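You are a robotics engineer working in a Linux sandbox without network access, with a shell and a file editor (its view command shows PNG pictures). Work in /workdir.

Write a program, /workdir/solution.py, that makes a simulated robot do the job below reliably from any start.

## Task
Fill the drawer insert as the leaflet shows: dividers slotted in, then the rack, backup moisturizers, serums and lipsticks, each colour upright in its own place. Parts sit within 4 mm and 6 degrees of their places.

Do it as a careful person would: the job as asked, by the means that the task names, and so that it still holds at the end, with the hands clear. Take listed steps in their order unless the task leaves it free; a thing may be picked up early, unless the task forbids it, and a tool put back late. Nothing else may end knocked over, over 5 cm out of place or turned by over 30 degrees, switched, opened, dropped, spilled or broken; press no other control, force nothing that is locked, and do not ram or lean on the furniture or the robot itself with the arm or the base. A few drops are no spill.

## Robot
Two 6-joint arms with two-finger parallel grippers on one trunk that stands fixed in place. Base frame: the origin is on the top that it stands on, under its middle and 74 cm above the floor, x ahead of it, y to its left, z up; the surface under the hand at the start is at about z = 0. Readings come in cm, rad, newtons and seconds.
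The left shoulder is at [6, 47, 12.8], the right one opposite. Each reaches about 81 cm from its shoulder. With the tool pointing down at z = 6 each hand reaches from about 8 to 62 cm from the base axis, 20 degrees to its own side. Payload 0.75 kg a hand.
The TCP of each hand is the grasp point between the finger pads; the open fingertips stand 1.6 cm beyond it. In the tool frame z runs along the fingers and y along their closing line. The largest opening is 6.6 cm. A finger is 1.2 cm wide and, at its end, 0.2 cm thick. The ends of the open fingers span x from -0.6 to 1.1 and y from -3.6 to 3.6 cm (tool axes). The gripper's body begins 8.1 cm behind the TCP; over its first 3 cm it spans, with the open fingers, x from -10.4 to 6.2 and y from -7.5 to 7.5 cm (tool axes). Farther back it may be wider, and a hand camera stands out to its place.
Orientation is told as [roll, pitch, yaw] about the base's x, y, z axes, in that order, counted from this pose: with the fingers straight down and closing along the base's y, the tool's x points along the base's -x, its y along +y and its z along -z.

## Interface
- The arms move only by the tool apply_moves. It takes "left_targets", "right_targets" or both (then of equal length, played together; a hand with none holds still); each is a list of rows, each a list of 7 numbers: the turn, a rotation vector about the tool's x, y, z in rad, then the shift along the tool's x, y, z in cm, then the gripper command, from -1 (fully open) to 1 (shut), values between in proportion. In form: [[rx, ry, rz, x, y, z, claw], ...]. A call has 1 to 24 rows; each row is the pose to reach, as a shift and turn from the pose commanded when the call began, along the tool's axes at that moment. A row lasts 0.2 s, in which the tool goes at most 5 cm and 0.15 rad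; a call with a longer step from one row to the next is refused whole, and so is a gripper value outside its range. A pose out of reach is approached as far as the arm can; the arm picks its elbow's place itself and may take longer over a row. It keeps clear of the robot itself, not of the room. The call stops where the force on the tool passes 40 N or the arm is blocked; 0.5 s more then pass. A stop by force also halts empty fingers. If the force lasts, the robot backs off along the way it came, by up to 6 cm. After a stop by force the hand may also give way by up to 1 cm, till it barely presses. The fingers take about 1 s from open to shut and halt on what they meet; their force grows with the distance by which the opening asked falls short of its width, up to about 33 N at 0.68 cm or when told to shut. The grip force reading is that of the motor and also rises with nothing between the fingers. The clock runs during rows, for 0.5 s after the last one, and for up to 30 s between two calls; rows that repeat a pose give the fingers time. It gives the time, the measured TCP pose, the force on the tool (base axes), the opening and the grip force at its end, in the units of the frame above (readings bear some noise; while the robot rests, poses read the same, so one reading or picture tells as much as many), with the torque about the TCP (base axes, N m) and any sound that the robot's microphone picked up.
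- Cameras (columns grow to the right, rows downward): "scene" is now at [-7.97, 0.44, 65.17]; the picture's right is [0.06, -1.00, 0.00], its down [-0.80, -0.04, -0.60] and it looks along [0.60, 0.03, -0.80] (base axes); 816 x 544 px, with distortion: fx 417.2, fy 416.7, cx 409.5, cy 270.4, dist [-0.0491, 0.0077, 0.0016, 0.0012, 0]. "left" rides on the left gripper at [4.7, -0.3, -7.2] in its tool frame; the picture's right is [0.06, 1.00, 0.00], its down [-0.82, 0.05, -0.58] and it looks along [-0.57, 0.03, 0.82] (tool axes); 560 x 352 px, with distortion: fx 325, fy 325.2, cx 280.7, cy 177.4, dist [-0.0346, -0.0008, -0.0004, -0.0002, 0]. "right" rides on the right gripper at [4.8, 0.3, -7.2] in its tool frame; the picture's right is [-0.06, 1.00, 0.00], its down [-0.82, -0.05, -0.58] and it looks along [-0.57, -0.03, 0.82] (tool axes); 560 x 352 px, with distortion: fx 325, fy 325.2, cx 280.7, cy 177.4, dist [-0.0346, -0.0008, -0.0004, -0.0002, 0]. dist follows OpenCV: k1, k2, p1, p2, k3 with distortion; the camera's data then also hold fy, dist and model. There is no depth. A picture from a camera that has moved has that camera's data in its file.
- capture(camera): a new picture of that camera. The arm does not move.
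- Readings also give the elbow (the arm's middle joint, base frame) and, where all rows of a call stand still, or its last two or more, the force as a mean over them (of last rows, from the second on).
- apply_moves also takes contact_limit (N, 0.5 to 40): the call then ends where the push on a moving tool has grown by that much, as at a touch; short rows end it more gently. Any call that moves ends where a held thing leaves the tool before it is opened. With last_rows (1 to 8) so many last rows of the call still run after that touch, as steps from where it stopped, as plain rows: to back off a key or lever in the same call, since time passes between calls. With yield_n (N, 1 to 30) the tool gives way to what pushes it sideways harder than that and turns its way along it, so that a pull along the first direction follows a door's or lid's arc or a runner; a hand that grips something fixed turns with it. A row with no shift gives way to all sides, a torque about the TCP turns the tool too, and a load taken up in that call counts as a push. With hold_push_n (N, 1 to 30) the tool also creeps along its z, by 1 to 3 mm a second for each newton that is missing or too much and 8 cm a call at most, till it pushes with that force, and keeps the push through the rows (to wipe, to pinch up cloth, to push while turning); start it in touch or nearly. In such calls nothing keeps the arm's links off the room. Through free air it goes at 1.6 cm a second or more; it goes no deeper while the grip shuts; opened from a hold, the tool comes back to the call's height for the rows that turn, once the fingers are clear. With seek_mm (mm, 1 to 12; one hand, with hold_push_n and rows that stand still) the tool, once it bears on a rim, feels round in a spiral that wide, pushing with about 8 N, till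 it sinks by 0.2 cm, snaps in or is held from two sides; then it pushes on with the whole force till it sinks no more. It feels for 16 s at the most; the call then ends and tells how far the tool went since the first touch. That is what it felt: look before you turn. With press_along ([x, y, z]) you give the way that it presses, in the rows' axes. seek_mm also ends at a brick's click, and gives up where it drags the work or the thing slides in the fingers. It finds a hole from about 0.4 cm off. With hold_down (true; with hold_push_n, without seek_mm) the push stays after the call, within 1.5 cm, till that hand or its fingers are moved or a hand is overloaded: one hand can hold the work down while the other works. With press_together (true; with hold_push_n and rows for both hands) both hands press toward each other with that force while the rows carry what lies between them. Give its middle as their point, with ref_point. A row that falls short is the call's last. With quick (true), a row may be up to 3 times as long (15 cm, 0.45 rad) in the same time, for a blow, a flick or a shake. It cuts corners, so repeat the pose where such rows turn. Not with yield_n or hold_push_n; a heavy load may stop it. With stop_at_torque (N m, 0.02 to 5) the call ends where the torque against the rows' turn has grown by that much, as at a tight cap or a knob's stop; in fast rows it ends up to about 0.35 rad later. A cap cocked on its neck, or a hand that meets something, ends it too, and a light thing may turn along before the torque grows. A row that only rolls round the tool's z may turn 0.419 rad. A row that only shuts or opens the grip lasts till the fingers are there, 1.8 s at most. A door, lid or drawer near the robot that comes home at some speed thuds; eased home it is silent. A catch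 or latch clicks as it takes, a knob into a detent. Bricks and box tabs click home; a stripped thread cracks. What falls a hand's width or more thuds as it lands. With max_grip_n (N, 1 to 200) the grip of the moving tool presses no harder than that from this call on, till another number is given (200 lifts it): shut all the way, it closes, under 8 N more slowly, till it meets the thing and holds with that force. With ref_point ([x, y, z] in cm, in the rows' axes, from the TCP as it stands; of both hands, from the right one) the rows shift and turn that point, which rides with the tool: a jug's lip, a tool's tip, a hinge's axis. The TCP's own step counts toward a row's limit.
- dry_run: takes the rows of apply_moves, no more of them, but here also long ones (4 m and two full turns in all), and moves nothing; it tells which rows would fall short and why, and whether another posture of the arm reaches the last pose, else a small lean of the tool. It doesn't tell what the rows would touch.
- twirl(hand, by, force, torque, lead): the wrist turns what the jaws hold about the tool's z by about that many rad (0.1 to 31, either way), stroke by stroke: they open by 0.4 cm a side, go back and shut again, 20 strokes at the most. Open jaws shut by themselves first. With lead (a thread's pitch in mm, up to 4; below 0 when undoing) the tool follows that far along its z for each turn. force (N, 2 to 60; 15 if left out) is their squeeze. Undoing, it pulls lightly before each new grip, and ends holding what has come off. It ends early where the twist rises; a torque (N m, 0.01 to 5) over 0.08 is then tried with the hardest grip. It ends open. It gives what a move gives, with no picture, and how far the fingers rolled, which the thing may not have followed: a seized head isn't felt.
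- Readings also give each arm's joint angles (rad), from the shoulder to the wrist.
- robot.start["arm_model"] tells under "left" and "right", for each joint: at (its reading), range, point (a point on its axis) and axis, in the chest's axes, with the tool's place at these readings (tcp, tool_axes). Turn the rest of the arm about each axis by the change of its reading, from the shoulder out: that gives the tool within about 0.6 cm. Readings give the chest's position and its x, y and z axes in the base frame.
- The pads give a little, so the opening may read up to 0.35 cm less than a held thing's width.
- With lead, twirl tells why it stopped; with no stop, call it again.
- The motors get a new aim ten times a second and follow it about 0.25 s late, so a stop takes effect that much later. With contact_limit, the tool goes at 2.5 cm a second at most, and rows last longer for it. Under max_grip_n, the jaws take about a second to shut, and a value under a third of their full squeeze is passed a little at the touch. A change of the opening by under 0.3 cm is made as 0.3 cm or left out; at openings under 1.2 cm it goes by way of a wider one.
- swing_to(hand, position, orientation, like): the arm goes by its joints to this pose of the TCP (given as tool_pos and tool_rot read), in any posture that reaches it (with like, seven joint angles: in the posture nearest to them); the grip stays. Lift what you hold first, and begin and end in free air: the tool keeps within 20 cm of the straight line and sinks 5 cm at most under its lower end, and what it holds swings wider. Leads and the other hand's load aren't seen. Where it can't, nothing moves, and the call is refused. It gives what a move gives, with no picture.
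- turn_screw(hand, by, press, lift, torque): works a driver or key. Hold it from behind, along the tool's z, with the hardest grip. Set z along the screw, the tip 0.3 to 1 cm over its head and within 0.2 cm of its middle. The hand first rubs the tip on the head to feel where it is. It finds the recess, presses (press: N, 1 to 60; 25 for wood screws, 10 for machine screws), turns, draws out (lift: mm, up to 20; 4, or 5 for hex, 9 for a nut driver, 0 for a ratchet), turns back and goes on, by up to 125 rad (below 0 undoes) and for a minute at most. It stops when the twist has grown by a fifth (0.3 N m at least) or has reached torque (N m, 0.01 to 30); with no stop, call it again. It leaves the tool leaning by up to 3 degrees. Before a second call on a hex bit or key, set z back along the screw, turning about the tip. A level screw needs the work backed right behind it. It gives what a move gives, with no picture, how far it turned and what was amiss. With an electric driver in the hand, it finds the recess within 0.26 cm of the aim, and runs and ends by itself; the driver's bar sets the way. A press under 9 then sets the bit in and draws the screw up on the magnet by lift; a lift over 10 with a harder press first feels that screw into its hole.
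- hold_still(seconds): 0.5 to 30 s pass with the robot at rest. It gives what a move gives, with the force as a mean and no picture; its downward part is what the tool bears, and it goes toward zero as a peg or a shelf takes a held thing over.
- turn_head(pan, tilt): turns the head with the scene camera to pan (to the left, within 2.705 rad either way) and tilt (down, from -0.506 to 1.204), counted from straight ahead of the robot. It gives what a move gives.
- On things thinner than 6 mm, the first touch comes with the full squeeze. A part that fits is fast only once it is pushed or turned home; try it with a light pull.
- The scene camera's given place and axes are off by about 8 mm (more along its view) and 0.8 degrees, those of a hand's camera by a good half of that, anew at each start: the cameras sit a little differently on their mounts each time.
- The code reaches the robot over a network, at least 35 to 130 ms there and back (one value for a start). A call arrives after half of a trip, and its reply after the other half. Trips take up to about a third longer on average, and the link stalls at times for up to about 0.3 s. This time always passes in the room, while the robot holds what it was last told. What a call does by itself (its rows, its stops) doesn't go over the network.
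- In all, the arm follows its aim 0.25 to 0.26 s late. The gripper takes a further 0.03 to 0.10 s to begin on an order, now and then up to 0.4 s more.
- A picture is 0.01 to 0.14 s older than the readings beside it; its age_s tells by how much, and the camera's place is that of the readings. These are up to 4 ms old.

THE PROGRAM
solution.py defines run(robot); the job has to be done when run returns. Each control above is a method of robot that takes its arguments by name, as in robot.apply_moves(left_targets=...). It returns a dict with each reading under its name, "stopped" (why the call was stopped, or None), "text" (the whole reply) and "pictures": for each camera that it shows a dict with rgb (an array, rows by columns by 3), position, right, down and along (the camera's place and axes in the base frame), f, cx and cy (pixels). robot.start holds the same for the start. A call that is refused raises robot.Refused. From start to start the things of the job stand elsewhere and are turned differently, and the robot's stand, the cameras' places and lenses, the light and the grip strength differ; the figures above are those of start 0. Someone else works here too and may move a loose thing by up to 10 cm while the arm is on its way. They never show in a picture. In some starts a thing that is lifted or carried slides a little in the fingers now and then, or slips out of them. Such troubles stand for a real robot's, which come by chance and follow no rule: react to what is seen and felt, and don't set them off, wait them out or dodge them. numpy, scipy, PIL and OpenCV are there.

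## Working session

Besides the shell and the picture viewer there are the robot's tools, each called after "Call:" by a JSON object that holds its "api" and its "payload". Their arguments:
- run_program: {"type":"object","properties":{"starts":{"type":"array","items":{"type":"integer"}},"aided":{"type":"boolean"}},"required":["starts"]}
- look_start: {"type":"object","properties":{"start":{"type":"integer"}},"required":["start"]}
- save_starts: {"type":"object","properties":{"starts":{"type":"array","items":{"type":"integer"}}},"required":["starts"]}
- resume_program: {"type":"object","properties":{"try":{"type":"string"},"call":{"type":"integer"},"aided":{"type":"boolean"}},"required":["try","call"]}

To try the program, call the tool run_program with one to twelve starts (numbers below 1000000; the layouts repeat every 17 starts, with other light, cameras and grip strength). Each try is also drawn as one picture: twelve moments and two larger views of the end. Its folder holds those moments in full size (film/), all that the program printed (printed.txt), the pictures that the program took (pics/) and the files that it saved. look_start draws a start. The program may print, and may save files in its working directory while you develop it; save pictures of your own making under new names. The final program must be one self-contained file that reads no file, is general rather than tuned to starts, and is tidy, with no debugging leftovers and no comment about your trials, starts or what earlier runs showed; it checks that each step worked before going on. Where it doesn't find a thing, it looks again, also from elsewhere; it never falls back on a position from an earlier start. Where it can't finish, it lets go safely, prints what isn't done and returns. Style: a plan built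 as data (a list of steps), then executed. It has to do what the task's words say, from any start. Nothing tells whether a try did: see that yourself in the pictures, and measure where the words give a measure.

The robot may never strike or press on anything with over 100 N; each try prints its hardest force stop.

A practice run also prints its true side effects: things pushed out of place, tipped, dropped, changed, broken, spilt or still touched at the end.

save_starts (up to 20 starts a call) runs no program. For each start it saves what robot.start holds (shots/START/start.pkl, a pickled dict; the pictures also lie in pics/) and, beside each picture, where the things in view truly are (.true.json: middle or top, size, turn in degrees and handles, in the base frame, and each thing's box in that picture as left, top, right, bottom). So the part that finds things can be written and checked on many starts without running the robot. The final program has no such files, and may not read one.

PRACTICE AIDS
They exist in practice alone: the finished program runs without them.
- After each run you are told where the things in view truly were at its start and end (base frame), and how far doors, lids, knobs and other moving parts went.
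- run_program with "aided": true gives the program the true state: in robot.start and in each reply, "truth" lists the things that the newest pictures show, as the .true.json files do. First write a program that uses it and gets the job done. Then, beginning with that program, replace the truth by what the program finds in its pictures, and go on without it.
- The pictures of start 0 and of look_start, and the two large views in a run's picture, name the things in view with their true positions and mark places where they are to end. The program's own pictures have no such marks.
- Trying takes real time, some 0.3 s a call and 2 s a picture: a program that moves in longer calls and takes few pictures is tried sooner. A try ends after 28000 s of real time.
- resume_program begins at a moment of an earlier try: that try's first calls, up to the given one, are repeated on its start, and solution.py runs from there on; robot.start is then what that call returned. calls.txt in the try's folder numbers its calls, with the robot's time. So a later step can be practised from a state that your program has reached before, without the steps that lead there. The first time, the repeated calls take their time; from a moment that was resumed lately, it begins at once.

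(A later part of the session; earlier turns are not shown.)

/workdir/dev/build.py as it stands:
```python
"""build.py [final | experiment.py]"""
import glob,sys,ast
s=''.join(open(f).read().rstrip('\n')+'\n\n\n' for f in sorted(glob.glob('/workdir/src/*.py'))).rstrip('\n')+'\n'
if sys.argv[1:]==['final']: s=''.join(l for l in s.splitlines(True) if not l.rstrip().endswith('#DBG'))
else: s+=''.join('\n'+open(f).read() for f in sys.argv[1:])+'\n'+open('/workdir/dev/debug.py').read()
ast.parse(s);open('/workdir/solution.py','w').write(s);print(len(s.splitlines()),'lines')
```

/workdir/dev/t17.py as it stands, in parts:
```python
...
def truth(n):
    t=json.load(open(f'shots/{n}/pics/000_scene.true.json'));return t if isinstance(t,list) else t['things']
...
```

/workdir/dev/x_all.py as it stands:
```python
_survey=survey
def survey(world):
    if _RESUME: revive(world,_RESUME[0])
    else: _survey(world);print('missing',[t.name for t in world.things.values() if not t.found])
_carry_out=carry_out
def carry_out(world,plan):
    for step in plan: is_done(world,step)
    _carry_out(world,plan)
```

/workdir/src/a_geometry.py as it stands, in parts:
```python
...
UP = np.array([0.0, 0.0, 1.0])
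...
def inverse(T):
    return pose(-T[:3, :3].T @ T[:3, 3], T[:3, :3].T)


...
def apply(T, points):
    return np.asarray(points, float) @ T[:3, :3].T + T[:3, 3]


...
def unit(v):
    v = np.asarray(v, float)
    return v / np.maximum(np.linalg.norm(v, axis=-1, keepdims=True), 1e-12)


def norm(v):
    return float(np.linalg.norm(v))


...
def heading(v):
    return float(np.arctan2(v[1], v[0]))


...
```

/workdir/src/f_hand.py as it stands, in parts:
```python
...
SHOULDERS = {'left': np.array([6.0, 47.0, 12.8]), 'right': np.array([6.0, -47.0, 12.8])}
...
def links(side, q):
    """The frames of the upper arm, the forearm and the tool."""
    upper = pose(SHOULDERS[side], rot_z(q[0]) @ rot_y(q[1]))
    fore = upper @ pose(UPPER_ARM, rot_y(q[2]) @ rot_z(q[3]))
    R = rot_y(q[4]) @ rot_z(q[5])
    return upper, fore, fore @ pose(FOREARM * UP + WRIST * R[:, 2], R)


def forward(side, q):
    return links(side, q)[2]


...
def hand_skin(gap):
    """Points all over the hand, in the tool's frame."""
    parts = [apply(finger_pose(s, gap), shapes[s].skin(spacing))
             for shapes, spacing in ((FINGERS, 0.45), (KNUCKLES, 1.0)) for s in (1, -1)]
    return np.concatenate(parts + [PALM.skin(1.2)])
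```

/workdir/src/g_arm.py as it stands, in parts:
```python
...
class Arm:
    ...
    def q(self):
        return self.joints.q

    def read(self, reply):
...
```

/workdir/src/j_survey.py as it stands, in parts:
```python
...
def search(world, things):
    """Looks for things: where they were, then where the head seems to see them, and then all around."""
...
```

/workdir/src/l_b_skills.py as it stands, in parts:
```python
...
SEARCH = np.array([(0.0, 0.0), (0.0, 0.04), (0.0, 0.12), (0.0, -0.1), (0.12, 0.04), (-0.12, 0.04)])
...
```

```bash
cd /workdir && export OMP_NUM_THREADS=1 && python3 dev/build.py dev/x_all.py && cat > dev/t37.py <<'E'
exec(open('/workdir/dev/lib.py').read())
import re,pickle
D=sum((pickle.load(open(f'runs/017_start{s}/probe.pkl','rb')) for s in (66,51)),[])
H=hand_skin(5.0);sh=SHOULDERS['left']
rows=[];kinds={}
for path,t in D:
    m=re.search(r'\(row (\d+): ([^;]*);',t)
    why=m.group(2) if m else t[:40];kinds[why]=kinds.get(why,0)+1
    k=int(m.group(1))-1 if m else len(path)
    for i in range(5,min(k+1,len(path))):
        if i==k and 'body' not in why: continue
        if k<=5: continue
        rows.append((path[i],i==k))
print(kinds,len(rows))
pickle.dump(rows,open('dev/cache/probe.pkl','wb'))
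def feats(q):
    up,fo,T=links('left',q);P=apply(T,H)
    rad=np.hypot(*(P[:,:2]-sh[:2]).T)
    loc=apply(inverse(up),P);axis=np.hypot(loc[:,0],loc[:,1])+np.maximum(-loc[:,2],0)
    plate=np.hypot(np.maximum(rad-11.2,0),np.maximum(P[:,2]-1.2,0))
    col=np.hypot(np.maximum(rad-6.3,0),np.maximum(P[:,2]-16,0))
    return [plate.min(),col.min(),axis.min(),q[2],q[4],np.hypot(*(T[:2,3]-sh[:2])),T[2,3],*H[plate.argmin()],*H[col.argmin()]]
F=np.array([feats(q) for q,_ in rows]);y=np.array([b for _,b in rows])
np.set_printoptions(linewidth=200,precision=1,suppress=True)
print(F[y][:45])
for j,n in enumerate(('plate','col','axis')):
    print(n,'hit',np.percentile(F[y,j],[0,10,50,90,100]),'free',np.percentile(F[~y,j],[0,1,5,10,50]))
E
python3 dev/t37.py
```

```text
2625 lines
{"the arm would meet the robot's body": 310, 'every row is in reach': 350} 10046
[[  6.3   4.2  12.2   2.4   1.5  12.1   8.7   0.   -2.5   1.6   1.   -2.5   1.5]
 [  7.    0.    7.3   2.6   1.3  12.1   9.7   0.   -2.6   1.6   3.   -5.5  -5.5]
 [  1.8   3.4  12.    2.6   0.9  16.4   1.5   1.3   3.3   0.    3.    7.5  -8.1]
 [  5.1   1.    8.6   2.8   1.1  17.2   5.6  -0.7   3.5  -0.3  -3.    7.5 -11.2]
 [  6.    0.    6.5   3.    0.7  18.7   5.6   6.2  -1.   -7.4   3.2   3.2 -15.9]
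 [  2.4   1.3   9.2   2.7   0.9  15.3   4.6   0.    2.6   1.6  -1.8   7.5 -11.2]
 [  3.3   3.2   9.8   2.7   1.   17.7   3.6   1.6   3.8  -1.1  -0.6   7.5  -9.1]
 [  6.2   1.9   9.    2.5   1.4  12.8   8.7   0.    2.5   1.6   2.5   5.5  -4.5]
 [  4.4   0.    7.2   2.9   0.8  17.4   4.6   1.6  -3.8  -1.1   3.   -7.5 -11.2]
 [  3.1   3.2  10.1   2.6   1.3  15.4   5.6   1.    2.6   1.5  -3.    7.5  -8.1]
 [  6.7   3.8  10.3   2.4   1.6  13.5   8.7   0.    2.5   1.6   1.6   4.   -1.5]
 [  8.7   0.    4.4   2.7   1.5  12.6  11.8   1.   -2.6   1.5   0.6  -5.7  -4.9]
 [  6.    0.    5.6   2.7   1.2  12.4   8.7   0.    2.5   1.6  -2.9   4.7  -5.3]
 [  5.1   0.    6.5   2.8   1.1  16.6   6.6   1.3   3.1   0.4   0.6   7.5 -11.2]
 [  2.4   2.7  12.1   2.8   0.7  20.4   2.5 -11.8   2.6  -9.   -3.    7.5 -11.2]
 [  6.8   1.    8.5   2.6   1.3  12.7   9.7   1.    2.5   1.5  -2.9   5.5  -5.3]
 [  3.9   4.8  11.9   2.7   1.   19.7   2.5   2.5  -5.5  -4.5   1.8  -7.5  -8.1]
 [  6.8   1.2   8.    2.6   1.3  13.3   9.7   1.   -2.6   1.5  -2.3  -5.7  -4.7]
 [  1.9   1.    8.5   2.7   1.1  14.5   4.6   1.   -2.6   1.5  -3.   -7.5  -8.1]
 [  6.    1.2   8.9   2.6   1.3  11.4   8.7   0.   -2.6   1.6   3.   -5.5  -5.5]
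 [  7.8   0.    4.4   2.7   1.6  14.1  12.8 -11.8  -2.6  -9.   -2.9  -5.5  -5.3]
 [  0.5   2.7  11.7   2.7   1.   13.5   2.5   1.    2.6   1.5   6.2   1.   -7.4]
 [  5.9   0.8   9.4   2.7   1.2  12.6   8.7   0.    2.6   1.6   6.2   1.   -7.4]
 [  3.9   1.2   8.2   2.7   1.2  17.8   6.6 -11.8   2.6  -9.   -3.    7.5 -10.2]
 [  3.3   3.8  13.4   2.7   0.9  21.6   2.5 -10.7   2.6  -9.   -3.    7.5 -11.2]
 [  9.1   0.    5.3   2.9   1.3  17.4  10.8   6.2  -1.   -7.4   3.    4.  -11.2]
 [  6.7   1.6   8.6   2.5   1.5  11.7   9.7   1.    2.5   1.5  -2.4   5.5  -4.3]
 [  5.7   0.    4.9   2.8   1.2  12.1   8.7   1.    2.5   1.5   2.3   5.3  -4.9]
 [  4.5   0.    7.3   2.7   1.   15.2   6.6   0.   -2.6   1.6  -3.   -7.5 -10.2]
 [  2.9   0.7   9.8   2.9   0.7  15.3   2.5   1.4  -2.7  -0.4   6.2  -1.   -9.4]
 [  3.6   1.4   7.8   2.7   1.2  16.5   4.6  -0.8  -3.7  -0.7  -0.6  -7.5  -8.1]
 [  6.3   3.   11.8   2.4   1.5  11.5   8.7   0.   -2.6   1.6   1.   -2.6   1.5]
 [  6.2   1.9   9.    2.5   1.4  12.8   8.7   0.    2.5   1.6   2.5   5.5  -4.5]
 [  2.4   2.    9.3   2.7   1.   14.7   4.6   0.    2.6   1.6  -3.    7.5  -8.1]
 [ 15.1   1.6   5.2   2.7   2.   12.9  18.    1.    2.6   1.5   6.2   0.   -7.4]
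 [  4.    0.    6.1   2.9   1.   13.9   6.6   1.    2.6   1.5   1.8   4.  -11.2]
 [  5.    0.    4.9   2.9   1.1  16.    6.6   1.2  -2.9   0.8  -0.6  -7.5 -11.2]
 [  4.7   3.7  11.2   2.7   1.1  21.6   4.6   3.   -5.5  -5.5   3.   -7.5 -11.2]
 [  6.8   0.4   7.2   2.6   1.3  12.5   9.7   1.    2.5   1.5  -2.3   5.7  -4.7]
 [  3.9   0.3   7.9   2.7   1.1  14.2   6.6   0.   -2.6   1.6   3.   -7.5  -8.1]
 [  4.    1.5   9.1   2.6   1.2  14.1   6.6   0.    2.6   1.6   3.    7.5  -8.1]
 [  3.2   2.5   8.9   2.7   1.3  18.6   5.6 -10.7   2.6  -9.   -0.6   7.5 -10.2]
 [ 12.9   0.    5.3   2.6   1.9  11.2  15.9   1.   -2.6   1.5   1.8  -4.4  -2.3]
 [  6.4   3.3   9.9   2.5   1.5  13.9   8.7   0.    2.5   1.6   2.5   5.5  -4.5]
 [  4.2   0.    7.3   2.7   1.1  14.5   6.6   0.   -2.6   1.6  -3.   -7.5 -10.2]]
plate hit [ 0.4  2.7  5.3  7.  15.1] free [ 0.   2.2  4.   5.2 10.7]
col hit [0.  0.  1.  3.4 5. ] free [0.  0.  0.7 1.7 6. ]
axis hit [ 3.   5.2  8.3 11.5 14.5] free [ 3.8  6.   7.8  8.9 13.4]
```

```bash
cd /workdir && export OMP_NUM_THREADS=1 && cat > dev/t38.py <<'E'
exec(open('/workdir/dev/lib.py').read())
import pickle
from scipy.optimize import minimize
rows=pickle.load(open('dev/cache/probe.pkl','rb'));sh=SHOULDERS['left']
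Q=np.array([q for q,_ in rows]);y=np.array([b for _,b in rows]);Ts=np.array([forward('left',q) for q in Q])
Ts[:,:2,3]-=sh[:2]
np.set_printoptions(linewidth=200,precision=2,suppress=True)
low=(~y)&(Ts[:,2,3]<3)
r=np.hypot(Ts[:,0,3],Ts[:,1,3])
o=[]
for i in np.flatnonzero(low)[np.argsort(r[low])][:40]:
    out=unit(Ts[i,:3,3]*[1,1,0]);side=np.cross(UP,out)
    o.append([r[i],Ts[i,2,3],np.degrees(heading(out)),Ts[i,:3,2]@out,Ts[i,:3,2]@side,Ts[i,:3,0]@out,Ts[i,:3,0]@side,Q[i][2],Q[i][4]])
print('r z az zout zside xout xside q2 q4');print(np.array(o))
ck=pickle.load(open('runs/016_start66/ck_686.pkl','rb'))
for p,l in ck['frames']:
    if np.ndim(l)==2 and p is None and abs(l[1,3]-33.9)<4 and abs(l[0,3]-14)<5: print(l)
E
python3 dev/t38.py
```

```text
r z az zout zside xout xside q2 q4
[[ 12.63   1.5  -57.48  -0.84   0.17  -0.51   0.1    2.32   1.48]
 [ 12.63   2.53 -57.48  -0.84   0.17  -0.51   0.1    2.32   1.52]
 [ 12.96   1.5  -57.6   -0.47   0.14  -0.84   0.24   2.55   1.14]
 [ 12.96   2.53 -57.6   -0.47   0.14  -0.84   0.24   2.54   1.19]
 [ 13.03   1.5  -72.38  -0.37  -0.05  -0.92  -0.11   2.61   1.06]
 [ 13.03   2.53 -72.38  -0.37  -0.05  -0.92  -0.11   2.59   1.11]
 [ 13.09   1.5  -77.82  -0.8   -0.27  -0.5   -0.17   2.31   1.48]
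 [ 13.09   2.53 -77.82  -0.8   -0.27  -0.5   -0.17   2.32   1.51]
 [ 13.94   2.53 -84.31  -0.73  -0.2   -0.63  -0.17   2.34   1.43]
 [ 13.94   1.5  -84.31  -0.73  -0.2   -0.63  -0.17   2.35   1.39]
 [ 14.09   1.5  -11.89  -0.7    0.13  -0.69   0.13   2.36   1.36]
 [ 14.09   2.53 -11.89  -0.7    0.13  -0.69   0.13   2.36   1.4 ]
 [ 14.13   2.53 -61.2   -0.55  -0.24  -0.74  -0.32   2.44   1.28]
 [ 14.13   1.5  -61.2   -0.55  -0.24  -0.74  -0.32   2.45   1.24]
 [ 14.18   2.53 -29.87  -0.58  -0.25  -0.72  -0.31   2.43   1.3 ]
 [ 14.18   1.5  -29.87  -0.58  -0.25  -0.72  -0.31   2.43   1.26]
 [ 14.26   2.53 -17.66  -0.56   0.22  -0.74   0.29   2.43   1.29]
 [ 14.26   1.5  -17.66  -0.56   0.22  -0.74   0.29   2.44   1.25]
 [ 14.43   2.53 -41.12  -0.16  -0.03  -0.97  -0.19   2.66   0.96]
 [ 14.43   1.5  -41.12  -0.16  -0.03  -0.97  -0.19   2.68   0.91]
 [ 14.53   1.5  -44.96  -0.41   0.34  -0.65   0.54   2.51   1.16]
 [ 14.53   2.53 -44.96  -0.41   0.34  -0.65   0.54   2.5    1.2 ]
 [ 14.57   2.53 -81.22  -0.4   -0.15  -0.85  -0.31   2.52   1.15]
 [ 14.57   1.5  -81.22  -0.4   -0.15  -0.85  -0.31   2.53   1.1 ]
 [ 14.65   2.53 -61.09  -0.57   0.22  -0.74   0.29   2.41   1.3 ]
 [ 14.65   1.5  -61.09  -0.57   0.22  -0.74   0.29   2.42   1.26]
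 [ 14.84   1.5  -60.7   -0.41  -0.05  -0.9   -0.12   2.52   1.1 ]
 [ 14.84   2.53 -60.7   -0.41  -0.05  -0.9   -0.12   2.51   1.15]
 [ 14.94   1.5  -49.64  -0.24   0.79   0.17  -0.54   2.48   1.32]
 [ 14.94   2.53 -49.64  -0.24   0.79   0.17  -0.54   2.48   1.35]
 [ 14.95   2.53 -42.72  -0.78   0.34  -0.48   0.21   2.25   1.54]
 [ 14.95   1.5  -42.72  -0.78   0.34  -0.48   0.21   2.25   1.51]
 [ 15.13   1.5  -55.85   0.02  -0.02  -0.83   0.55   2.77   0.76]
 [ 15.13   2.53 -55.85   0.02  -0.02  -0.83   0.55   2.75   0.82]
 [ 15.13   1.5  -61.33  -0.36  -0.02  -0.93  -0.05   2.54   1.06]
 [ 15.13   2.53 -61.33  -0.36  -0.02  -0.93  -0.05   2.53   1.11]
 [ 15.15   1.5  -80.98  -0.55  -0.05  -0.83  -0.08   2.42   1.23]
 [ 15.15   2.53 -80.98  -0.55  -0.05  -0.83  -0.08   2.41   1.27]
 [ 15.28   1.5  -24.83  -0.46  -0.16  -0.82  -0.3    2.47   1.16]
 [ 15.28   2.53 -24.83  -0.46  -0.16  -0.82  -0.3    2.46   1.2 ]]
[[-0.   -0.11 -0.99 16.58]
 [ 0.   -0.99  0.11 33.73]
 [-1.    0.    0.    1.79]
 [ 0.    0.    0.    1.  ]]
```

```bash
cd /workdir && cat dev/n.sh; for r in 52 61 62 66 51 59; do echo == $r; grep -h "ASTRAY\|TROUBLE\|AGAIN\|CENTRE" runs/016_start$r/notes.txt | grep -v "teal serum" | cut -c1-120 | tr '\n' ';'; echo; done; cat dev/left.py; python3 dev/left.py "016_*"
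```

```text
#!/bin/bash
# n.sh RUN FROM TO [grep -v pattern]
awk -v a=$2 -v b=$3 '{n=substr($1,2)+0} n>=a&&n<=b' /workdir/runs/$1/notes.txt | grep -v -E "\] (PIC|move|ATTEMPT${4:+|$4})" | sed 's/long divider /LD/g; s/short divider /SD/g;s/  */ /g; s/\[ /[/g; s/ \]/]/g; s/REPORT //; s/belief-truth/b-t/; s/ sd \[[^]]*\]//; s/off seat/off/; s/\([^0-9]\)0\./\1./g' | cut -c1-200
== 52
[127] AGAIN;[394] AGAIN;
== 61
[332] AGAIN;[483] TROUBLE there is no room to grasp the blue jar so;[483] TROUBLE no clear way for the left arm;[483] TROUBLE no clear way for the left arm;[588] CENTRE [0.596 0.04 ];[593] CENTRE [-0.682 -0.116];[639] CENTRE [ 0.299 -0.014];[644] CENTRE [-0.196 -0.022];[683] CENTRE [0.229 0.007];[688] CENTRE [-0.203 -0.047];[735] TROUBLE the left arm has no room to get there;[736] TROUBLE the left arm has no room to get there;
== 62
[406] TROUBLE no clear way for the left arm;[406] TROUBLE no clear way for the left arm;[630] CENTRE [0.141 0.096];[669] CENTRE [0.235 0.162];[674] CENTRE [-0.289 -0.067];[827] AGAIN;
== 66
[186] ASTRAY pink jar 0.232 45;[186] TROUBLE not in sight where it was: pink jar;[262] AGAIN;[281] AGAIN;[285] TROUBLE the short divider 2 has shifted too far in the fingers;[346] AGAIN;[364] AGAIN;[364] TROUBLE the short divider 2 has shifted too far in the fingers;[422] AGAIN;[687] TROUBLE the left arm has no room to get there;[688] TROUBLE the left arm has no room to get there;[720] CENTRE [0.403 0.091];[725] CENTRE [-0.331 -0.036];[767] CENTRE [ 0.208 -0.124];[772] CENTRE [-0.202  0.06 ];[852] CENTRE [ 0.268 -0.219];[857] CENTRE [-0.226  0.062];[1071] TROUBLE the left arm has no room to get there;[1072] TROUBLE the left arm has no room to get there;
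== 51
[371] AGAIN;[386] AGAIN;[409] AGAIN;[424] AGAIN;[454] ASTRAY pink jar 0.067 34;[454] TROUBLE not in sight where it was: pink jar;[491] AGAIN;[553] CENTRE [ 0.269 -0.038];[558] CENTRE [-0.202  0.1  ];[789] TROUBLE the left arm has no room to get there;[790] TROUBLE the left arm has no room to get there;
== 59
[414] CENTRE [-0.041  0.186];[419] CENTRE [ 0.174 -0.115];[494] CENTRE [0.191 0.044];[499] CENTRE [-0.204  0.015];[539] CENTRE [0.309 0.125];[544] CENTRE [-0.529 -0.059];[697] CENTRE [-0.417  0.063];[702] CENTRE [ 0.433 -0.036];
"""left.py RUNS..: where the parts were left, by belief and corrected by the truth"""
import sys,re,glob,numpy as np,collections
np.set_printoptions(precision=2,suppress=True,linewidth=170)
num=lambda s:np.array([float(x) for x in re.findall(r'-?\d+\.\d*',s)])
S=collections.defaultdict(list)
for d in sorted(x for a in sys.argv[1:] for x in glob.glob(f'/workdir/runs/{a}')):
    last={};prev=None
    for l in open(d+'/notes.txt'):
        m=re.search(r'REPORT (left|down|above) (.*?) off seat \[(.*?)\] \[(.*?)\]',l)
        if m:
            bt=re.search(r'belief-truth \[(.*?)\]',l)
            if m[1]=='left': last[m[2]]=(num(m[3]),num(bt[1]) if bt else np.full(3,np.nan),prev['down'],prev['above'])
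            else: prev={**(prev or {}),m[1]:num(m[3])}
    for n,v in last.items(): S[re.sub(r' \d|^\w+ (?=jar|serum|lipstick)','',n)].append(np.r_[v])
for k,v in S.items():
    v=np.array(v);print(k,len(v),'left',v[:,:3].mean(0),'sd',v[:,:3].std(0),'max xy %.2f'%np.hypot(*v[:,:2].T).max(),'| b-t',np.nanmean(v[:,3:6],0),np.nanstd(v[:,3:6],0),'| down',v[:,6:9].mean(0),v[:,6:9].std(0),'| above sd',v[:,9:11].std(0))
long divider 12 left [-0.   -0.03  0.04] sd [0.05 0.03 0.02] max xy 0.11 | b-t [nan nan nan] [nan nan nan] | down [ 0.01 -0.04  0.04] [0.07 0.04 0.04] | above sd [0.04 0.05]
short divider 18 left [-0.03 -0.01  0.04] sd [0.03 0.05 0.02] max xy 0.10 | b-t [nan nan nan] [nan nan nan] | down [-0.03 -0.04  0.07] [0.04 0.06 0.05] | above sd [0.05 0.09]
rack 6 left [-0.04 -0.08  0.08] sd [0.07 0.08 0.02] max xy 0.19 | b-t [nan nan nan] [nan nan nan] | down [-0.05 -0.04  0.32] [0.07 0.07 0.13] | above sd [0.05 0.05]
jar 24 left [-0.   -0.01  0.01] sd [0.09 0.09 0.02] max xy 0.27 | b-t [nan nan nan] [nan nan nan] | down [ 0.01 -0.04  0.1 ] [0.09 0.07 0.08] | above sd [0.06 0.08]
serum 23 left [ 0.01  0.01 -0.04] sd [0.15 0.08 0.04] max xy 0.41 | b-t [nan nan nan] [nan nan nan] | down [-0.01 -0.    0.04] [0.08 0.08 0.08] | above sd [0.07 0.06]
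lipstick 30 left [0.05 0.01 0.02] sd [0.1  0.12 0.06] max xy 0.36 | b-t [nan nan nan] [nan nan nan] | down [-0.02  0.04  0.04] [0.06 0.09 0.08] | above sd [0.07 0.06]/workdir/dev/left.py:16: RuntimeWarning: Mean of empty slice
  v=np.array(v);print(k,len(v),'left',v[:,:3].mean(0),'sd',v[:,:3].std(0),'max xy %.2f'%np.hypot(*v[:,:2].T).max(),'| b-t',np.nanmean(v[:,3:6],0),np.nanstd(v[:,3:6],0),'| down',v[:,6:9].mean(0),v[:,6:9].std(0),'| above sd',v[:,9:11].std(0))
numpy/lib/_nanfunctions_impl.py:2015: RuntimeWarning: Degrees of freedom <= 0 for slice.
  var = nanvar(a, axis=axis, dtype=dtype, out=out, ddof=ddof,
```

```bash
cd /workdir && dev/n.sh 016_start61 565 604 WATCH; echo; dev/n.sh 016_start59 680 714 WATCH
```

```text
[565] REACHED [.002 .016 .02 -.001 -. -.004]
[566] GRIPPED teal serum 3.53 [.022 -.035 -.271 -.006 -.001 -.005]
[568] DRY right every row is in reach
[569] POST now .259 .06
[569] POST [.127 .138 .14 .147 .147 .153 .153 .154 .161 .161 .164 .168 .168 .176 .18 .188]
[573] above teal serum off [-.16 -.3 4.31] [-.4 .6 -.2]
[573] SETTLE .335 .988 [. -2. 2. 4. -1. -1.]
[574] SETTLE .262 .063 [-. -. 2. -3. -1. -3.]
[575] SETTLE .172 .046 [1. 3. -5. -4. 2. -3.]
[576] SETTLE .062 .017 [1. 3. -5. -6. 3. -2.]
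[579] above teal serum off [.03 .12 3.53] [.2 .1 .2]
[579] SETTLE .127 .205 [1. 3. -5. -6. 3. -2.]
[580] SETTLE .071 .104 [1. 3. -3. -5. 2. -.]
[581] DOWN [.059 .051 .084 -.001 -.003 .004] [.8 2.8 4.1]
[584] down teal serum off [.1 .02 2.26] [.1 -.7 .2]
[585] DOWN [.034 .006 .058 . -.005 -.002] [2.3 4.5 7.5]
[588] down teal serum off [.54 .26 -.03] [1.6 -4. -.2]
[588] CENTRE [.596 .04]
[590] DOWN [.051 -.06 .125 -.002 .001 -.001] [3.2 4.3 7.2]
[593] down teal serum off [-.59 -.37 .06] [-.7 1.7 -.1]
[593] CENTRE [-.682 -.116]
[595] DOWN [-.093 .016 .077 -.005 .001 .001] [1.7 2.8 7.5]
[598] down teal serum off [-.1 .05 .] [-.4 .4 .1]
[604] left teal serum off [-.24 . -.06] [.3 -.9 -.]
[604] CHECKPOINT yellow serum cpu 324.854
[604] MOVE yellow serum 4.758 ('left', array([.384, . , 5.031]), array([39.649, 1.663, 1.552]))

[681] DRY left every row is in reach
[682] POST now .198 .06
[682] POST [.197 .201 .202 .205 .208 .21 .214 .214 .214 .221 .221 .226 .227 .227 .229 .229 .23 .23 .232 .255]
[685] above brown serum off [-.18 .1 4.48] [-.2 -.6 -.2]
[685] SETTLE .254 1.162 [-1. . -. 2. 2. -1.]
[686] SETTLE .094 .085 [1. -2. 2. 3. -1. 1.]
[689] above brown serum off [-.11 . 3.17] [.2 .5 .]
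[689] SETTLE .105 .155 [1. -2. 2. 3. -1. 1.]
[690] DOWN [.018 -.041 .023 .004 .004 -.001] [1.8 -1. 4.8]
[693] down brown serum off [.01 -.03 2.09] [.1 .5 -.]
[694] DOWN [.044 .039 .02 .004 -. .001] [-.8 1.2 6.7]
[697] down brown serum off [-.42 .06 .01] [.4 5.2 .2]
[697] CENTRE [-.417 .063]
[699] DOWN [-.015 -.001 .108 . -.001 -.005] [1.2 -.9 8.3]
[702] down brown serum off [.43 -.04 .08] [-. -.5 -.3]
[702] CENTRE [.433 -.036]
[704] DOWN [-.001 .001 .097 .004 -.003 -.002] [1.9 -1. 8.4]
[707] down brown serum off [-.01 -.01 .07] [.1 -. -.1]
[713] left brown serum off [.27 .01 -.06] [-.1 .2 .]
[713] CHECKPOINT red lipstick cpu 518.897
[713] MOVE red lipstick 13.19 ('right', array([1.2 , . , 4.66]), array([17.197, 7.017, .92]))
```

```bash
cd /workdir && grep -E "^\[(58[0-9]|59[0-9])\] move" runs/016_start61/notes.txt | cut -c1-170; grep -E "^\[(69[0-9]|70[0-9])\] move" runs/016_start59/notes.txt | cut -c1-170
```

```text
[580] move right 9 [ 0.919  0.581  1.175 -0.101  1.253  0.527] [ 0.922  0.572  1.167 -0.095  1.258  0.526] 3.53 [2.3 2.  3.9] None
[581] move right 4 [ 0.921  0.589  1.202 -0.099  1.218  0.538] [ 0.922  0.581  1.193 -0.096  1.223  0.532] 3.53 [0.8 2.8 4.1] None
[585] move right 7 [ 0.917  0.615  1.232 -0.092  1.169  0.538] [ 0.92   0.604  1.229 -0.093  1.17   0.539] 3.53 [2.3 4.5 7.5] None
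[589] move right 4 [ 0.908  0.622  1.147 -0.05   1.302  0.504] [ 0.908  0.614  1.159 -0.047  1.296  0.507] 3.53 [-11.1 -14.2  -2.5] None
[590] move right 4 [ 0.914  0.634  1.19  -0.053  1.252  0.512] [ 0.909  0.625  1.182 -0.048  1.261  0.509] 3.53 [3.2 4.3 7.2] None
[594] move right 4 [ 0.916  0.598  1.145 -0.073  1.276  0.516] [ 0.914  0.621  1.152 -0.068  1.279  0.516] 3.53 [ 0.   1.2 -8.3] None
[595] move right 4 [ 0.911  0.637  1.188 -0.07   1.225  0.516] [ 0.915  0.629  1.179 -0.068  1.236  0.518] 3.53 [1.7 2.8 7.5] None
[599] move right 2 [ 0.911  0.637  1.188 -0.07   1.225  0.516] [ 0.915  0.629  1.178 -0.071  1.236  0.517] 5.04 [-1.  -2.  -0.3] None
[690] move left 4 [-0.76   0.408  1.488  0.03   1.227 -0.762] [-0.759  0.409  1.47   0.025  1.243 -0.761] 3.55 [ 1.8 -1.   4.8] None
[694] move left 6 [-0.764  0.43   1.527  0.035  1.164 -0.767] [-0.762  0.428  1.515  0.034  1.174 -0.767] 3.55 [-0.8  1.2  6.7] None
[698] move left 5 [-0.786  0.353  1.558  0.104  1.119 -0.814] [-0.784  0.377  1.55   0.102  1.123 -0.81 ] 3.55 [ 12.6 -12.9  -1.9] None
[699] move left 4 [-0.783  0.397  1.583  0.103  1.076 -0.818] [-0.785  0.391  1.572  0.102  1.083 -0.812] 3.55 [ 1.2 -0.9  8.3] None
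[703] move left 3 [-0.791  0.347  1.554  0.095  1.13  -0.817] [-0.791  0.371  1.563  0.1    1.124 -0.817] 3.55 [ 2.1  0.4 -8.4] None
[704] move left 4 [-0.785  0.391  1.592  0.097  1.078 -0.819] [-0.79   0.387  1.58   0.101  1.088 -0.82 ] 3.55 [ 1.9 -1.   8.4] None
[708] move left 2 [-0.785  0.391  1.592  0.097  1.078 -0.819] [-0.79   0.386  1.582  0.102  1.08  -0.821] 5.03 [ 6.  -6.4  2. ] None
[709] move left 6 [-0.789  0.306  1.476  0.097  1.243 -0.804] [-0.789  0.329  1.479  0.101  1.244 -0.807] 5.03 [ 2.3 -1.8 -7.6] None
```

```bash
cd /workdir && for r in 52 61 62 66 51 59; do echo == $r; grep -h -E "REPORT (inspect|left|down).*serum" runs/016_start$r/notes.txt | sed 's/ sd .*//; s/REPORT //; s/ serum off seat//; s/  */ /g; s/\[ /[/g; s/ \]/]/g; s/\([^0-9]\)0\./\1./g' | awk '!/ 2\.[0-9]*\] \[/' | tr '\n' ';' | cut -c1-1500; echo; done
```

```text
== 52
[605] down teal [-. .02 1.89] [.2 . -.1];[609] down teal [-.09 -. .18] [.4 .4 -.2];[615] left teal [-.04 -.1 -.04] [-.1 -.3 .];[648] down yellow [-.03 -.11 .13] [-.4 .3 .1];[654] left yellow [-.11 .03 .04] [-.4 -.2 -.];[683] down black [.1 -.11 -.03] [. -.1 .];[689] left black [.13 -.11 -.02] [.5 -.3 .];[718] down brown [-.15 -.05 .12] [-.4 -.1 -.];[724] left brown [-.15 -.01 .02] [.2 .2 -.];[914] inspect .48 brown [-.18 -. -.03] [-.1 .6 .1];[914] inspect .53 black [.17 -.07 -.07] [.4 -.3 .2];[914] inspect .48 yellow [.07 .08 -.01] [.5 -.8 -.6];[914] inspect .53 teal [-.06 -.18 -.03] [-.6 -.1 -.1];

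== 61
[588] down teal [.54 .26 -.03] [1.6 -4. -.2];[593] down teal [-.59 -.37 .06] [-.7 1.7 -.1];[598] down teal [-.1 .05 .] [-.4 .4 .1];[604] left teal [-.24 . -.06] [.3 -.9 -.];[639] down yellow [.27 -.13 .16] [-1.1 -2. .1];[644] down yellow [-.19 .05 -.] [-.3 .4 .2];[649] down yellow [-.04 .04 .02] [-.1 -.2 .2];[655] left yellow [-.36 .12 .04] [-.3 .3 .];[679] down yellow [.01 .23 1.69] [.7 -.2 .2];[683] down yellow [.21 -.08 -.03] [-1. -2. -.2];[688] down yellow [-.21 .03 -.01] [-.3 .1 .];[693] down yellow [.07 .08 -.05] [-.1 -.3 -.1];[699] left yellow [.12 .1 -.07] [-.2 -1.6 -.];[728] down black [-.11 -.02 -.05] [-.3 1.2 -.1];[734] left black [.01 .04 -.04] [.3 .1 .];[758] down brown [.04 -.07 .1] [1.8 .3 .2];[764] left brown [-.14 -.14 .04] [.3 .1 -.4];[796] down brown [-.03 . .04] [.1 .5 -.];[802] left brown [.06 .02 -.03] [.3 .1 -.];[997] inspect .48 brown [.01 .04 -.03] [. .3 .4];[997] inspect .50 black [.13 .08 -.06] [.2 -.6 -.2];[997] inspect .46 yellow [.04 .16 -.04] [-. -1.4 .1];[997] inspect .53 teal [-.32 -.12 -.04] [-.4 -.6 -.1];

== 62
[588] down teal [.14 .03 .07] [-.2 -.3 .1];[594] left teal [.04 -.02 -.02] [-.1 .6 -.];[630] down yellow [.17 .03 .06] [-.2 -1.7 -.1];[635] down yellow [-.06 -.01 -.02] [-.3 -.2 -.2];[641] left yellow [-.43 .25 .02] [.6 .1 .];[665] down yellow [-.1 .03 1.91] [.1 -.1 -.3];[669] down yellow [.28 .06 -.06] [-.2 -2.1 -.2];[674] down yellow [-.29 .05 -.02] [.3 .2 -.1];[679] down yellow [.05 -.08 -.04] [.1 -.2 -.1];[685] left yellow [-.13 .14 -.03] [.8 -.6 -.];[710] down black [.01 -.02 1.85] [-. .3 .3];[714] down black [-.08 -.02 .07] [-.2 .9 -.];[720] left black [-.07 -.03 -.03] [.5 -. .];[751] down brown [-.09 -.02 .05] [-.3 .8 -.1];[757] left brown [.11 -.02 .02] [.3 .3 .];[963] inspect .48 brown [.09 -.02 -.04] [-. .8 .1];[963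] inspect .43 black [-.08 .07 -.07] [.8 .2 .3];[963] inspect .40 yellow [-.21 .16 -.01] [.8 .1 -.2];[963] inspect .48 teal [-.02 -.01 -.03] [.4 .9 -.1];

== 66
[720] down yellow [.41 -.07 -.09] [-1. -2.4 .];[725] down yellow [-.32 .09 -.02] [.1 -.1 .];[730] down yellow [.08 -.07 .24] [-.5 -.4 .];[736] left yellow [-.42 .14 -.02] [-.3 .2 .];[767] down yellow [.24 -.04 -.1] [.8 -1.6 .1];[772] down yellow [-.21 -.02 -.07] [.1 -.5 .];[777] down yellow [-.07 .08 -.05] [.2 .1 -.1];[783] left yellow [-.09 .09 -.05] [.3 -1.5 -.];[811] down black [.24 .16 1.96] [.1 -.8 .1];[815] down black [.13 -.07 -.05] [-.3 -.5 .1];[821] left black [-.16 -.08 -.04] [.4 . -.];[852] down brown [.16 -.3 -.04] [-.2 -.3 -.1];[857] down brown [-.19 .14 -.04] [-.2 .3 -.];[862] down brown [.05 -.17 .11] [-.6 .4 .2];[868] left brown [-.17 -.06 -.05] [.4 .1 .1];[1070] inspect .46 brown [-.13 -.04 -.07] [.4 -.5 -.1];[1070] inspect .47 black [-.16 -.03 -.06] [.3 .1 .1];[1070] inspect .46 yellow [-.14 .04 -.05] [. -1.4 .];[1080] inspect .48 brown [-.15 -.04 -.06] [.4 -.5 -.1];[1080] inspect .47 black [-.16 -.03 -.06] [.3 .2 .1];[1080] inspect .48 yellow [-.14 .04 -.05] [.1 -1.4 .];

== 51
[708] down teal [-.08 -.08 -.02] [.5 .2 -.1];[714] left teal [-.05 -.21 .01] [-.6 -.4 -.];[746] down yellow [.04 .01 -.1] [.1 . -.3];[752] left yellow [.06 .03 -.05] [.7 -.9 .];[777] down black [-.03 .13 1.8] [.3 .3 -.1];[781] down black [-.06 .12 .08] [-.1 .1 -.2];[787] left black [-.03 .06 -.05] [.4 .4 .];[812] down brown [.09 .09 .1] [-. -.2 -.1];[818] left brown [.14 .16 -.11] [-3. .9 -.5];[852] down brown [.06 .02 -.01] [-.4 .5 -.2];[858] left brown [.18 .08 -.1] [.7 -1.3 .1];[1045] inspect .47 brown [. .12 -.06] [1. -.1 -.1];[1045] inspect .51 black [-. .09 -.06] [.5 .3 .1];[1045] inspect .43 yellow [. .08 -.04] [1.2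 -.3 -.2];[1045] inspect .47 teal [-.01 -.21 .05] [-.5 -.7 -.];

== 59
[584] down teal [-.03 -.1 1.99] [.1 .1 -.2];[588] down teal [-.12 .04 .08] [-.1 .7 -.1];[594] left teal [-.01 -.07 .01] [-.3 .5 -.];[629] down yellow [.09 .1 .06] [-.7 -.4 .1];[635] left yellow [.39 .14 -.04] [.2 -2. -.1];[663] down black [-.04 .14 .24] [-.1 1.4 .];[669] left black [.07 .11 -.15] [.5 -.9 .];[697] down brown [-.42 .06 .01] [.4 5.2 .2];[702] down brown [.43 -.04 .08] [-. -.5 -.3];[707] down brown [-.01 -.01 .07] [.1 -. -.1];[713] left brown [.27 .01 -.06] [-.1 .2 .];[935] inspect .66 brown [.15 .02 -.06] [-.1 1.2 .2];[935] inspect .41 black [.13 .15 -.09] [.6 -1.3 -.2];[935] inspect .40 yellow [.18 .17 .1] [.6 -.7 -2.5];[935] inspect .43 teal [-.07 -.08 .01] [-.4 .7 .6];
```

```bash
cd /workdir && cat dev/pp.py | head -30; rm -f v/a.png; grep -E "^\[(69[0-9]|70[0-9])\] PIC" runs/016_start59/notes.txt | tr '\n' ' '
```

```text
"""pp.py RUN cols scale call... : tiles the pictures of those calls (hand pictures flipped) into v/a.png"""
import sys
exec(open('/workdir/dev/lib.py').read())
t=Try(sys.argv[1]);ims=[];sc=float(sys.argv[3])
for a in sys.argv[4:]:
    n,*crop=a.split(':');n=int(n)
    for c,p in t.reply(n)['pictures'].items():
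        im=p['rgb'][...,::-1]
        if c!='scene': im=im[::-1,::-1]
        if crop: x0,y0,x1,y1=map(int,crop[0].split(','));im=im[y0:y1,x0:x1]
        k=sc*(float(crop[1]) if len(crop)>1 else 1)
        im=cv2.resize(np.ascontiguousarray(im),None,fx=k,fy=k,interpolation=cv2.INTER_CUBIC if k>1 else cv2.INTER_AREA)
        cv2.putText(im,f'{n}',(3,14),0,.5,(0,255,255),1);ims.append(im)
if os.path.exists('/workdir/v/a.png'): os.remove('/workdir/v/a.png')
tile(ims,int(sys.argv[2]),'/workdir/v/a.png')
[691] PIC left - [692] PIC right - [693] PIC scene - [695] PIC left - [696] PIC right - [697] PIC scene - [700] PIC left - [701] PIC right - [702] PIC scene - [705] PIC left - [706] PIC right - [707] PIC scene - 
```

```bash
cd /workdir && dev/n.sh 016_start66 176 445 "WATCH|SETTLE|DRY|POST|SEARCH"
```

```text
[180] left SD3 off [.01 -.05 .1] [.1 -.1 -.2]
[180] CHECKPOINT SDcpu 87.997
[181] MOVE SD1 11.648 ('right', array([1.602, . , 2.314]), array([21.532, -10.041, .8]))
[181] MOVE SD2 11.549 ('right', array([1.602, . , 2.314]), array([21.532, -10.041, .8]))
[181] MOVE SD3 4.192 ('left', array([-2.06, . , 2.55]), array([40.754, 10.134, 1.837]))
[186] hover SD3
[186] ASTRAY pink jar .232 45
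[186] TROUBLE not in sight where it was: pink jar
[186] CHECKPOINT SDcpu 93.59
[192] MOVE SD1 11.859 ('right', array([1.602, . , 2.314]), array([21.529, -10.072, .802]))
[192] MOVE SD2 11.761 ('right', array([1.602, . , 2.314]), array([21.529, -10.072, .802]))
[192] MOVE SD3 4.19 ('left', array([-2.06, . , 2.55]), array([40.763, 10.134, 1.831]))
[196] hover SD3
[200] hover SD3
[201] REACHED [.012 -.011 .048 .004 . -.002]
[202] GRIPPED SD3 .31 [.002 -.041 .018 .002 .001 -.]
[209] above SD3 off [-.01 .22 4.4] [.2 -.1 .]
[213] above SD3 off [-.02 -.04 3.43] [.2 . .2]
[214] DOWN [-.023 -.085 -.032 -.005 .006 .004] [2.8 -2.6 4.3]
[217] down SD3 off [-.03 -.07 2.02] [.1 .1 .5]
[218] DOWN [.026 -.08 .106 -.004 .004 .001] [7.9 -9. 8.6]
[221] down SD3 off [-.04 -.02 .03] [. -.1 .2]
[227] left SD3 off [-.09 -.05 .03] [-. -. .2]
[227] CHECKPOINT SDcpu 111.492
[227] MOVE SD1 11.76 ('right', array([2.443, . , 2.706]), array([21.475, 11.122, .876]))
[227] MOVE SD2 8.61 ('right', array([-2.579, . , 2.443]), array([40.602, 2.891, 1.828]))
[231] hover SD2
[236] hover SD2
[237] REACHED [.082 .061 .127 .003 -.004 .001]
[238] GRIPPED SD2 .31 [-.033 -.024 -.098 -.003 .003 -.002]
[246] above SD2 off [-.24 . 3.76] [-.7 -.2 .1]
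[253] above SD2 off [-.09 -.08 3.15] [-.5 . .1]
[259] DOWN [.014 .38 .453 .014 -.007 -.005] [3.9 8.2 6.2]
[262] down SD2 off [.01 .34 2.66] [.9 -1.4 -.7]
[262] AGAIN
[266] down SD2 off [-.13 .1 4.12] [.4 -.4 -.2]
[272] above SD2 off [-.03 .02 3.14] [-.2 .1 .4]
[278] DOWN [-.034 .292 .336 .009 -.011 .] [8.5 15.7 4.9]
[281] down SD2 off [.01 .29 2.55] [.4 -2.4 .]
[281] AGAIN
[285] down SD2 off [.08 .05 4.57] [.5 -.5 .3]
[285] TROUBLE the SD2 has shifted too far in the fingers
[285] CHECKPOINT SDcpu 134.218
[293] above SD2 off [-.09 .11 2.65] [.3 .1 -.2]
[299] above SD2 off [.03 -.07 1.65] [.2 .4 .1]
[301] DOWN [.233 .036 .19 .004 -.007 .001] [-6.5 -3.8 2.1]
[304] down SD2 off [-.27 -.03 .43] [-. .4 .1]
[305] DOWN [.131 .027 .151 .005 -.003 -.003] [2.4 1.5 7.8]
[308] down SD2 off [-.15 .04 .13] [.2 -. -.2]
[314] left SD2 off [-.13 . .05] [.5 -.4 -.1]
[314] MOVE SD1 11.957 ('right', array([2.443, . , 2.706]), array([21.491, 11.148, .872]))
[314] MOVE SD2 8.784 ('right', array([-2.579, . , 2.443]), array([40.667, 3.078, 1.897]))
[319] hover SD2
[324] hover SD2
[325] REACHED [-.203 -.178 -.184 -.007 .006 -.]
[326] GRIPPED SD2 .31 [-.29 .02 -.213 -.005 .006 .004]
[333] above SD2 off [-.05 -.04 4.29] [.1 -.7 .3]
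[341] above SD2 off [-.12 .13 3.64] [.5 -.3 -.]
[343] DOWN [-.093 -.063 .08 .001 -.004 -.003] [-11.4 -21.5 -1.7]
[346] down SD2 off [-.04 -.1 2.32] [. -2.2 .1]
[346] AGAIN
[350] down SD2 off [.05 .08 4.01] [-.1 -.4 -.2]
[358] above SD2 off [-.01 -.06 3.56] [-.1 . -.1]
[361] DOWN [-.051 .273 .26 .008 -.01 -.] [-.1 .4 3.]
[364] down SD2 off [-.02 .23 2.51] [.3 -2.4 -.1]
[364] AGAIN
[364] TROUBLE the SD2 has shifted too far in the fingers
[364] CHECKPOINT SDcpu 159.369
[371] above SD2 off [.27 .01 2.33] [.4 -.5 -.3]
[378] above SD2 off [.12 -.03 1.37] [.1 -.2 -.2]
[380] DOWN [.089 .146 .05 .004 -.003 -.001] [-4.2 -10.9 1.]
[383] down SD2 off [-.19 .05 .24] [.4 .2 -.1]
[384] DOWN [-.026 .147 .173 .005 -.001 .001] [-.3 .6 6.9]
[387] down SD2 off [-.11 .01 .13] [.2 -. .2]
[393] left SD2 off [-.11 -.01 .14] [.1 -.1 .2]
[393] MOVE SD1 11.997 ('right', array([2.443, . , 2.706]), array([21.561, 11.234, .784]))
[393] MOVE SD2 5.182 ('left', array([-2.06, . , 2.55]), array([40.768, 3.088, 1.905]))
[398] hover SD2
[402] hover SD2
[403] REACHED [.172 .291 -.464 .01 -. .001]
[404] GRIPPED SD2 .31 [.053 .271 -.432 .008 .003 -.002]
[411] above SD2 off [.18 .25 4.18] [.9 .3 .1]
[418] above SD2 off [.04 .01 3.51] [-.2 .1 .2]
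[419] DOWN [-.037 -.2 .084 -.004 -.004 .008] [4.8 -6.6 7.8]
[422] down SD2 off [.03 -.14 2.3] [-.1 -2.8 .8]
[422] AGAIN
[426] down SD2 off [-.03 -.04 4.01] [-.1 -.2 -.3]
[434] above SD2 off [-.08 .06 3.08] [-.1 . .1]
[440] DOWN [-.184 .09 -.391 .007 .005 -.005] [-7.3 11.2 -1.]
[443] down SD2 off [-.18 .11 1.78] [.9 -.7 -.4]
[444] DOWN [-.039 -.081 .086 -.005 -.003 -.001] [-1. 1.4 3.5]
```

```bash
cd /workdir && dev/n.sh 016_start51 340 470 "WATCH|SETTLE|DRY|POST"
```

```text
[343] left SD2 off [-.04 . .01] [.9 -.2 -.]
[343] CHECKPOINT SDcpu 147.784
[343] MOVE SD3 6.01 ('right', array([-3.14, . , 2.55]), array([42.71 , -1.93 , 1.764]))
[347] hover SD3
[351] hover SD3
[353] REACHED [-.039 .101 -.016 -.003 -.004 .001]
[354] GRIPPED SD3 .32 [-.029 .093 -.024 -.002 -.008 -.003]
[362] above SD3 off [.28 .06 4.02] [-.4 .7 -.]
[367] above SD3 off [.03 -.04 3.51] [-.3 . -.1]
[368] DOWN [-.056 .21 .264 .004 -.002 -.004] [-7.4 -10.2 1.2]
[371] down SD3 off [.01 .08 2.46] [.6 -.7 -.6]
[371] AGAIN
[375] down SD3 off [.01 -.05 4.1] [-.2 -. -.1]
[379] above SD3 off [-.07 -. 3.38] [-. . .]
[383] DOWN [.28 .077 .448 .006 -.014 -.001] [-10.2 -12.3 3.2]
[386] down SD3 off [.3 .06 2.67] [.2 -1.2 -.]
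[386] AGAIN
[390] down SD3 off [.1 -.03 4.08] [-.4 -.5 .]
[396] above SD3 off [-. -.07 3.1] [.4 -.2 .1]
[398] DOWN [.002 .319 .247 .007 -.005 -.012] [-8. -10.6 .1]
[401] down SD3 off [-.02 .21 2.39] [.5 -.6 -1.]
[402] DOWN [-. .324 1.454 .02 -.009 -.019] [1.7 4.2 17.7]
[405] down SD3 off [-.02 .25 1.42] [1. -. -1.6]
[406] DOWN [.004 .308 1.448 .018 -.008 -.022] [-8.8 -10.2 10.3]
[409] down SD3 off [-.02 .21 1.4] [.9 .1 -1.5]
[409] AGAIN
[413] down SD3 off [-. . 4.04] [-.6 .2 .5]
[419] above SD3 off [-. .16 3.48] [-.2 -.3 .1]
[421] DOWN [.011 .184 .399 .007 -.009 -.013] [-12.4 -15. 2.3]
[424] down SD3 off [.03 .24 2.62] [.6 -1.2 -1.]
[424] AGAIN
[428] down SD3 off [-.04 -.09 3.93] [-.3 -.2 -.]
[435] above SD3 off [-.12 -.06 3.31] [. .1 .1]
[436] DOWN [.078 .013 -.102 -. -.002 -.003] [-9.3 -11.1 -.4]
[439] down SD3 off [-.01 -.03 2.1] [-.3 -.1 -.2]
[440] DOWN [-.009 .136 .11 .002 -. -.002] [7.2 10.3 9.6]
[443] down SD3 off [-.11 .05 .05] [.6 .1 -.2]
[449] left SD3 off [-.09 .03 .02] [-.2 .2 -.2]
[449] CHECKPOINT rack cpu 187.705
[449] MOVE rack 6.173 ('right', array([.183, . , 4.677]), array([33.397, 5.395, 1.943]))
[454] hover rack
[454] ASTRAY pink jar .067 34
[454] TROUBLE not in sight where it was: pink jar
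[454] CHECKPOINT rack cpu 188.579
[460] MOVE rack 6.177 ('right', array([.183, . , 4.677]), array([33.406, 5.387, 1.941]))
[464] hover rack
[468] hover rack
[469] REACHED [-.043 .241 -.069 .009 .004 -.001]
[470] GRIPPED rack 4.64 [-.023 .251 -.078 .01 .003 -.001]
```

```bash
cd /workdir && export OMP_NUM_THREADS=1 && ls runs/016_start51 | grep -v ck_ ; cat > dev/t39.py <<'E'
"""survey's finds against the layout's truth"""
exec(open('/workdir/dev/t18.py').read())
import glob,re
for d in sorted(x for a in sys.argv[1:] for x in glob.glob(f'/workdir/runs/{a}')):
    n=int(d.split('start')[1])%17;F={};out=[]
    for l in open(d+'/notes.txt'):
        m=re.search(r'^\[(\d+)\] SEARCH (.*?) (True|False) \[(.*?)\]',l)
        if m:
            if m[2] in F and int(m[1])>F[m[2]][0]+3: out.append(f'again {m[2]}@{m[1]} {m[3]} {np.round([float(x) for x in m[4].split()],1)}')
            if m[3]=='True': F[m[2]]=(int(m[1]),np.array([float(x) for x in m[4].split()]))
    for t in truth(n):
        dd=min(norm(p-t['centre']) for _,p in F.values())
        if dd>1.2: out.append(f"{t['name']} {t['centre']} {dd:.1f}")
    print(d[14:],out)
E
python3 dev/t39.py "01[3-6]_*"
```

```text
calls.txt
film
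film.png
notes.txt
pics
printed.txt
replies.pkl
solution.py
013_start0 ['again rack@45 True [ 34.8 -37.7   3.2]']
013_start19 ['again rack@45 True [ 36.8 -34.3   3. ]']
013_start20 ['again rack@45 True [ 27.9 -36.8   3.3]', 'drawer insert [39.7, 5.4, 2.8] 1.3']
013_start26 ['again rack@45 True [ 35.7 -38.4   3.3]']
013_start5 ['again rack@45 True [ 36.8 -34.3   3. ]']Traceback (most recent call last):
  File "/workdir/dev/t39.py", line 12, in <module>
    dd=min(norm(p-t['centre']) for _,p in F.values())
ValueError: min() iterable argument is empty
```

```bash
cd /workdir && export OMP_NUM_THREADS=1 && python3 dev/t39.py "01[56]_*"; ls runs | tr '\n' ' ' | cut -c1-1500; head -3 runs/016_start51/calls.txt | cut -c1-250;  cat runs/016_start51/printed.txt
```

```text
015_start34 ['again rack@57 True [ 34.9 -38.1   3.3]']
015_start37 ['again rack@57 True [ 28.6 -36.4   3.2]', 'drawer insert [39.7, 5.4, 2.8] 1.8', 'long divider [21.8, 5.4, 2.3] 1.5']
015_start39 ['again rack@57 True [ 36.8 -34.1   3. ]']
015_start42 ['again rack@54 True [ 31.3 -40.6   2.8]', 'drawer insert [39.7, 5.4, 2.8] 2.7', 'long divider [21.8, 5.4, 2.3] 2.1']
015_start45 ['again rack@57 True [ 37.1 -34.2   3. ]', 'again red lipstick@809 True [15.2 -2.7  0.9]', 'drawer insert [36.3, 4.6, 3.2] 1.8', 'lipstick [15.0, -7.6, 0.9] 4.9']
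015_start49 ['again rack@54 True [ 21.4 -32.8   3.1]']
016_start51 ['drawer insert [39.7, 5.4, 2.8] 1.7']
016_start52 []
016_start59 []
016_start61 []
016_start62 []
016_start66 []
002_start11 003_start2 004_start1 004_start3 004_start5 005_start1 005_start2 005_start3 006_start1 006_start3 007_start0 007_start4 008_start0 008_start10 008_start11 008_start14 008_start15 008_start16 008_start4 008_start8 009_start18 009_start19 009_start20 009_start21 009_start22 009_start23 009_start24 009_start26 009_start29 009_start30 009_start32 010_start1 010_start19 010_start2 011_start3 012_start0 012_start19 012_start20 012_start26 013_start0 013_start19 013_start20 013_start26 013_start5 014_start5 015_start34 015_start37 015_start39 015_start42 015_start45 015_start49 016_start51 016_start52 016_start59 016_start61 016_start62 016_start66 017_start51 017_start66 
1 1.1 s turn_head
2 2.2 s hold_still
3 2.3 s capture
missing ['short holder']
rack: not in sight where it was: pink jar
brown serum: the left arm has no room to get there
brown serum: the left arm has no room to get there
The insert is filled.
```

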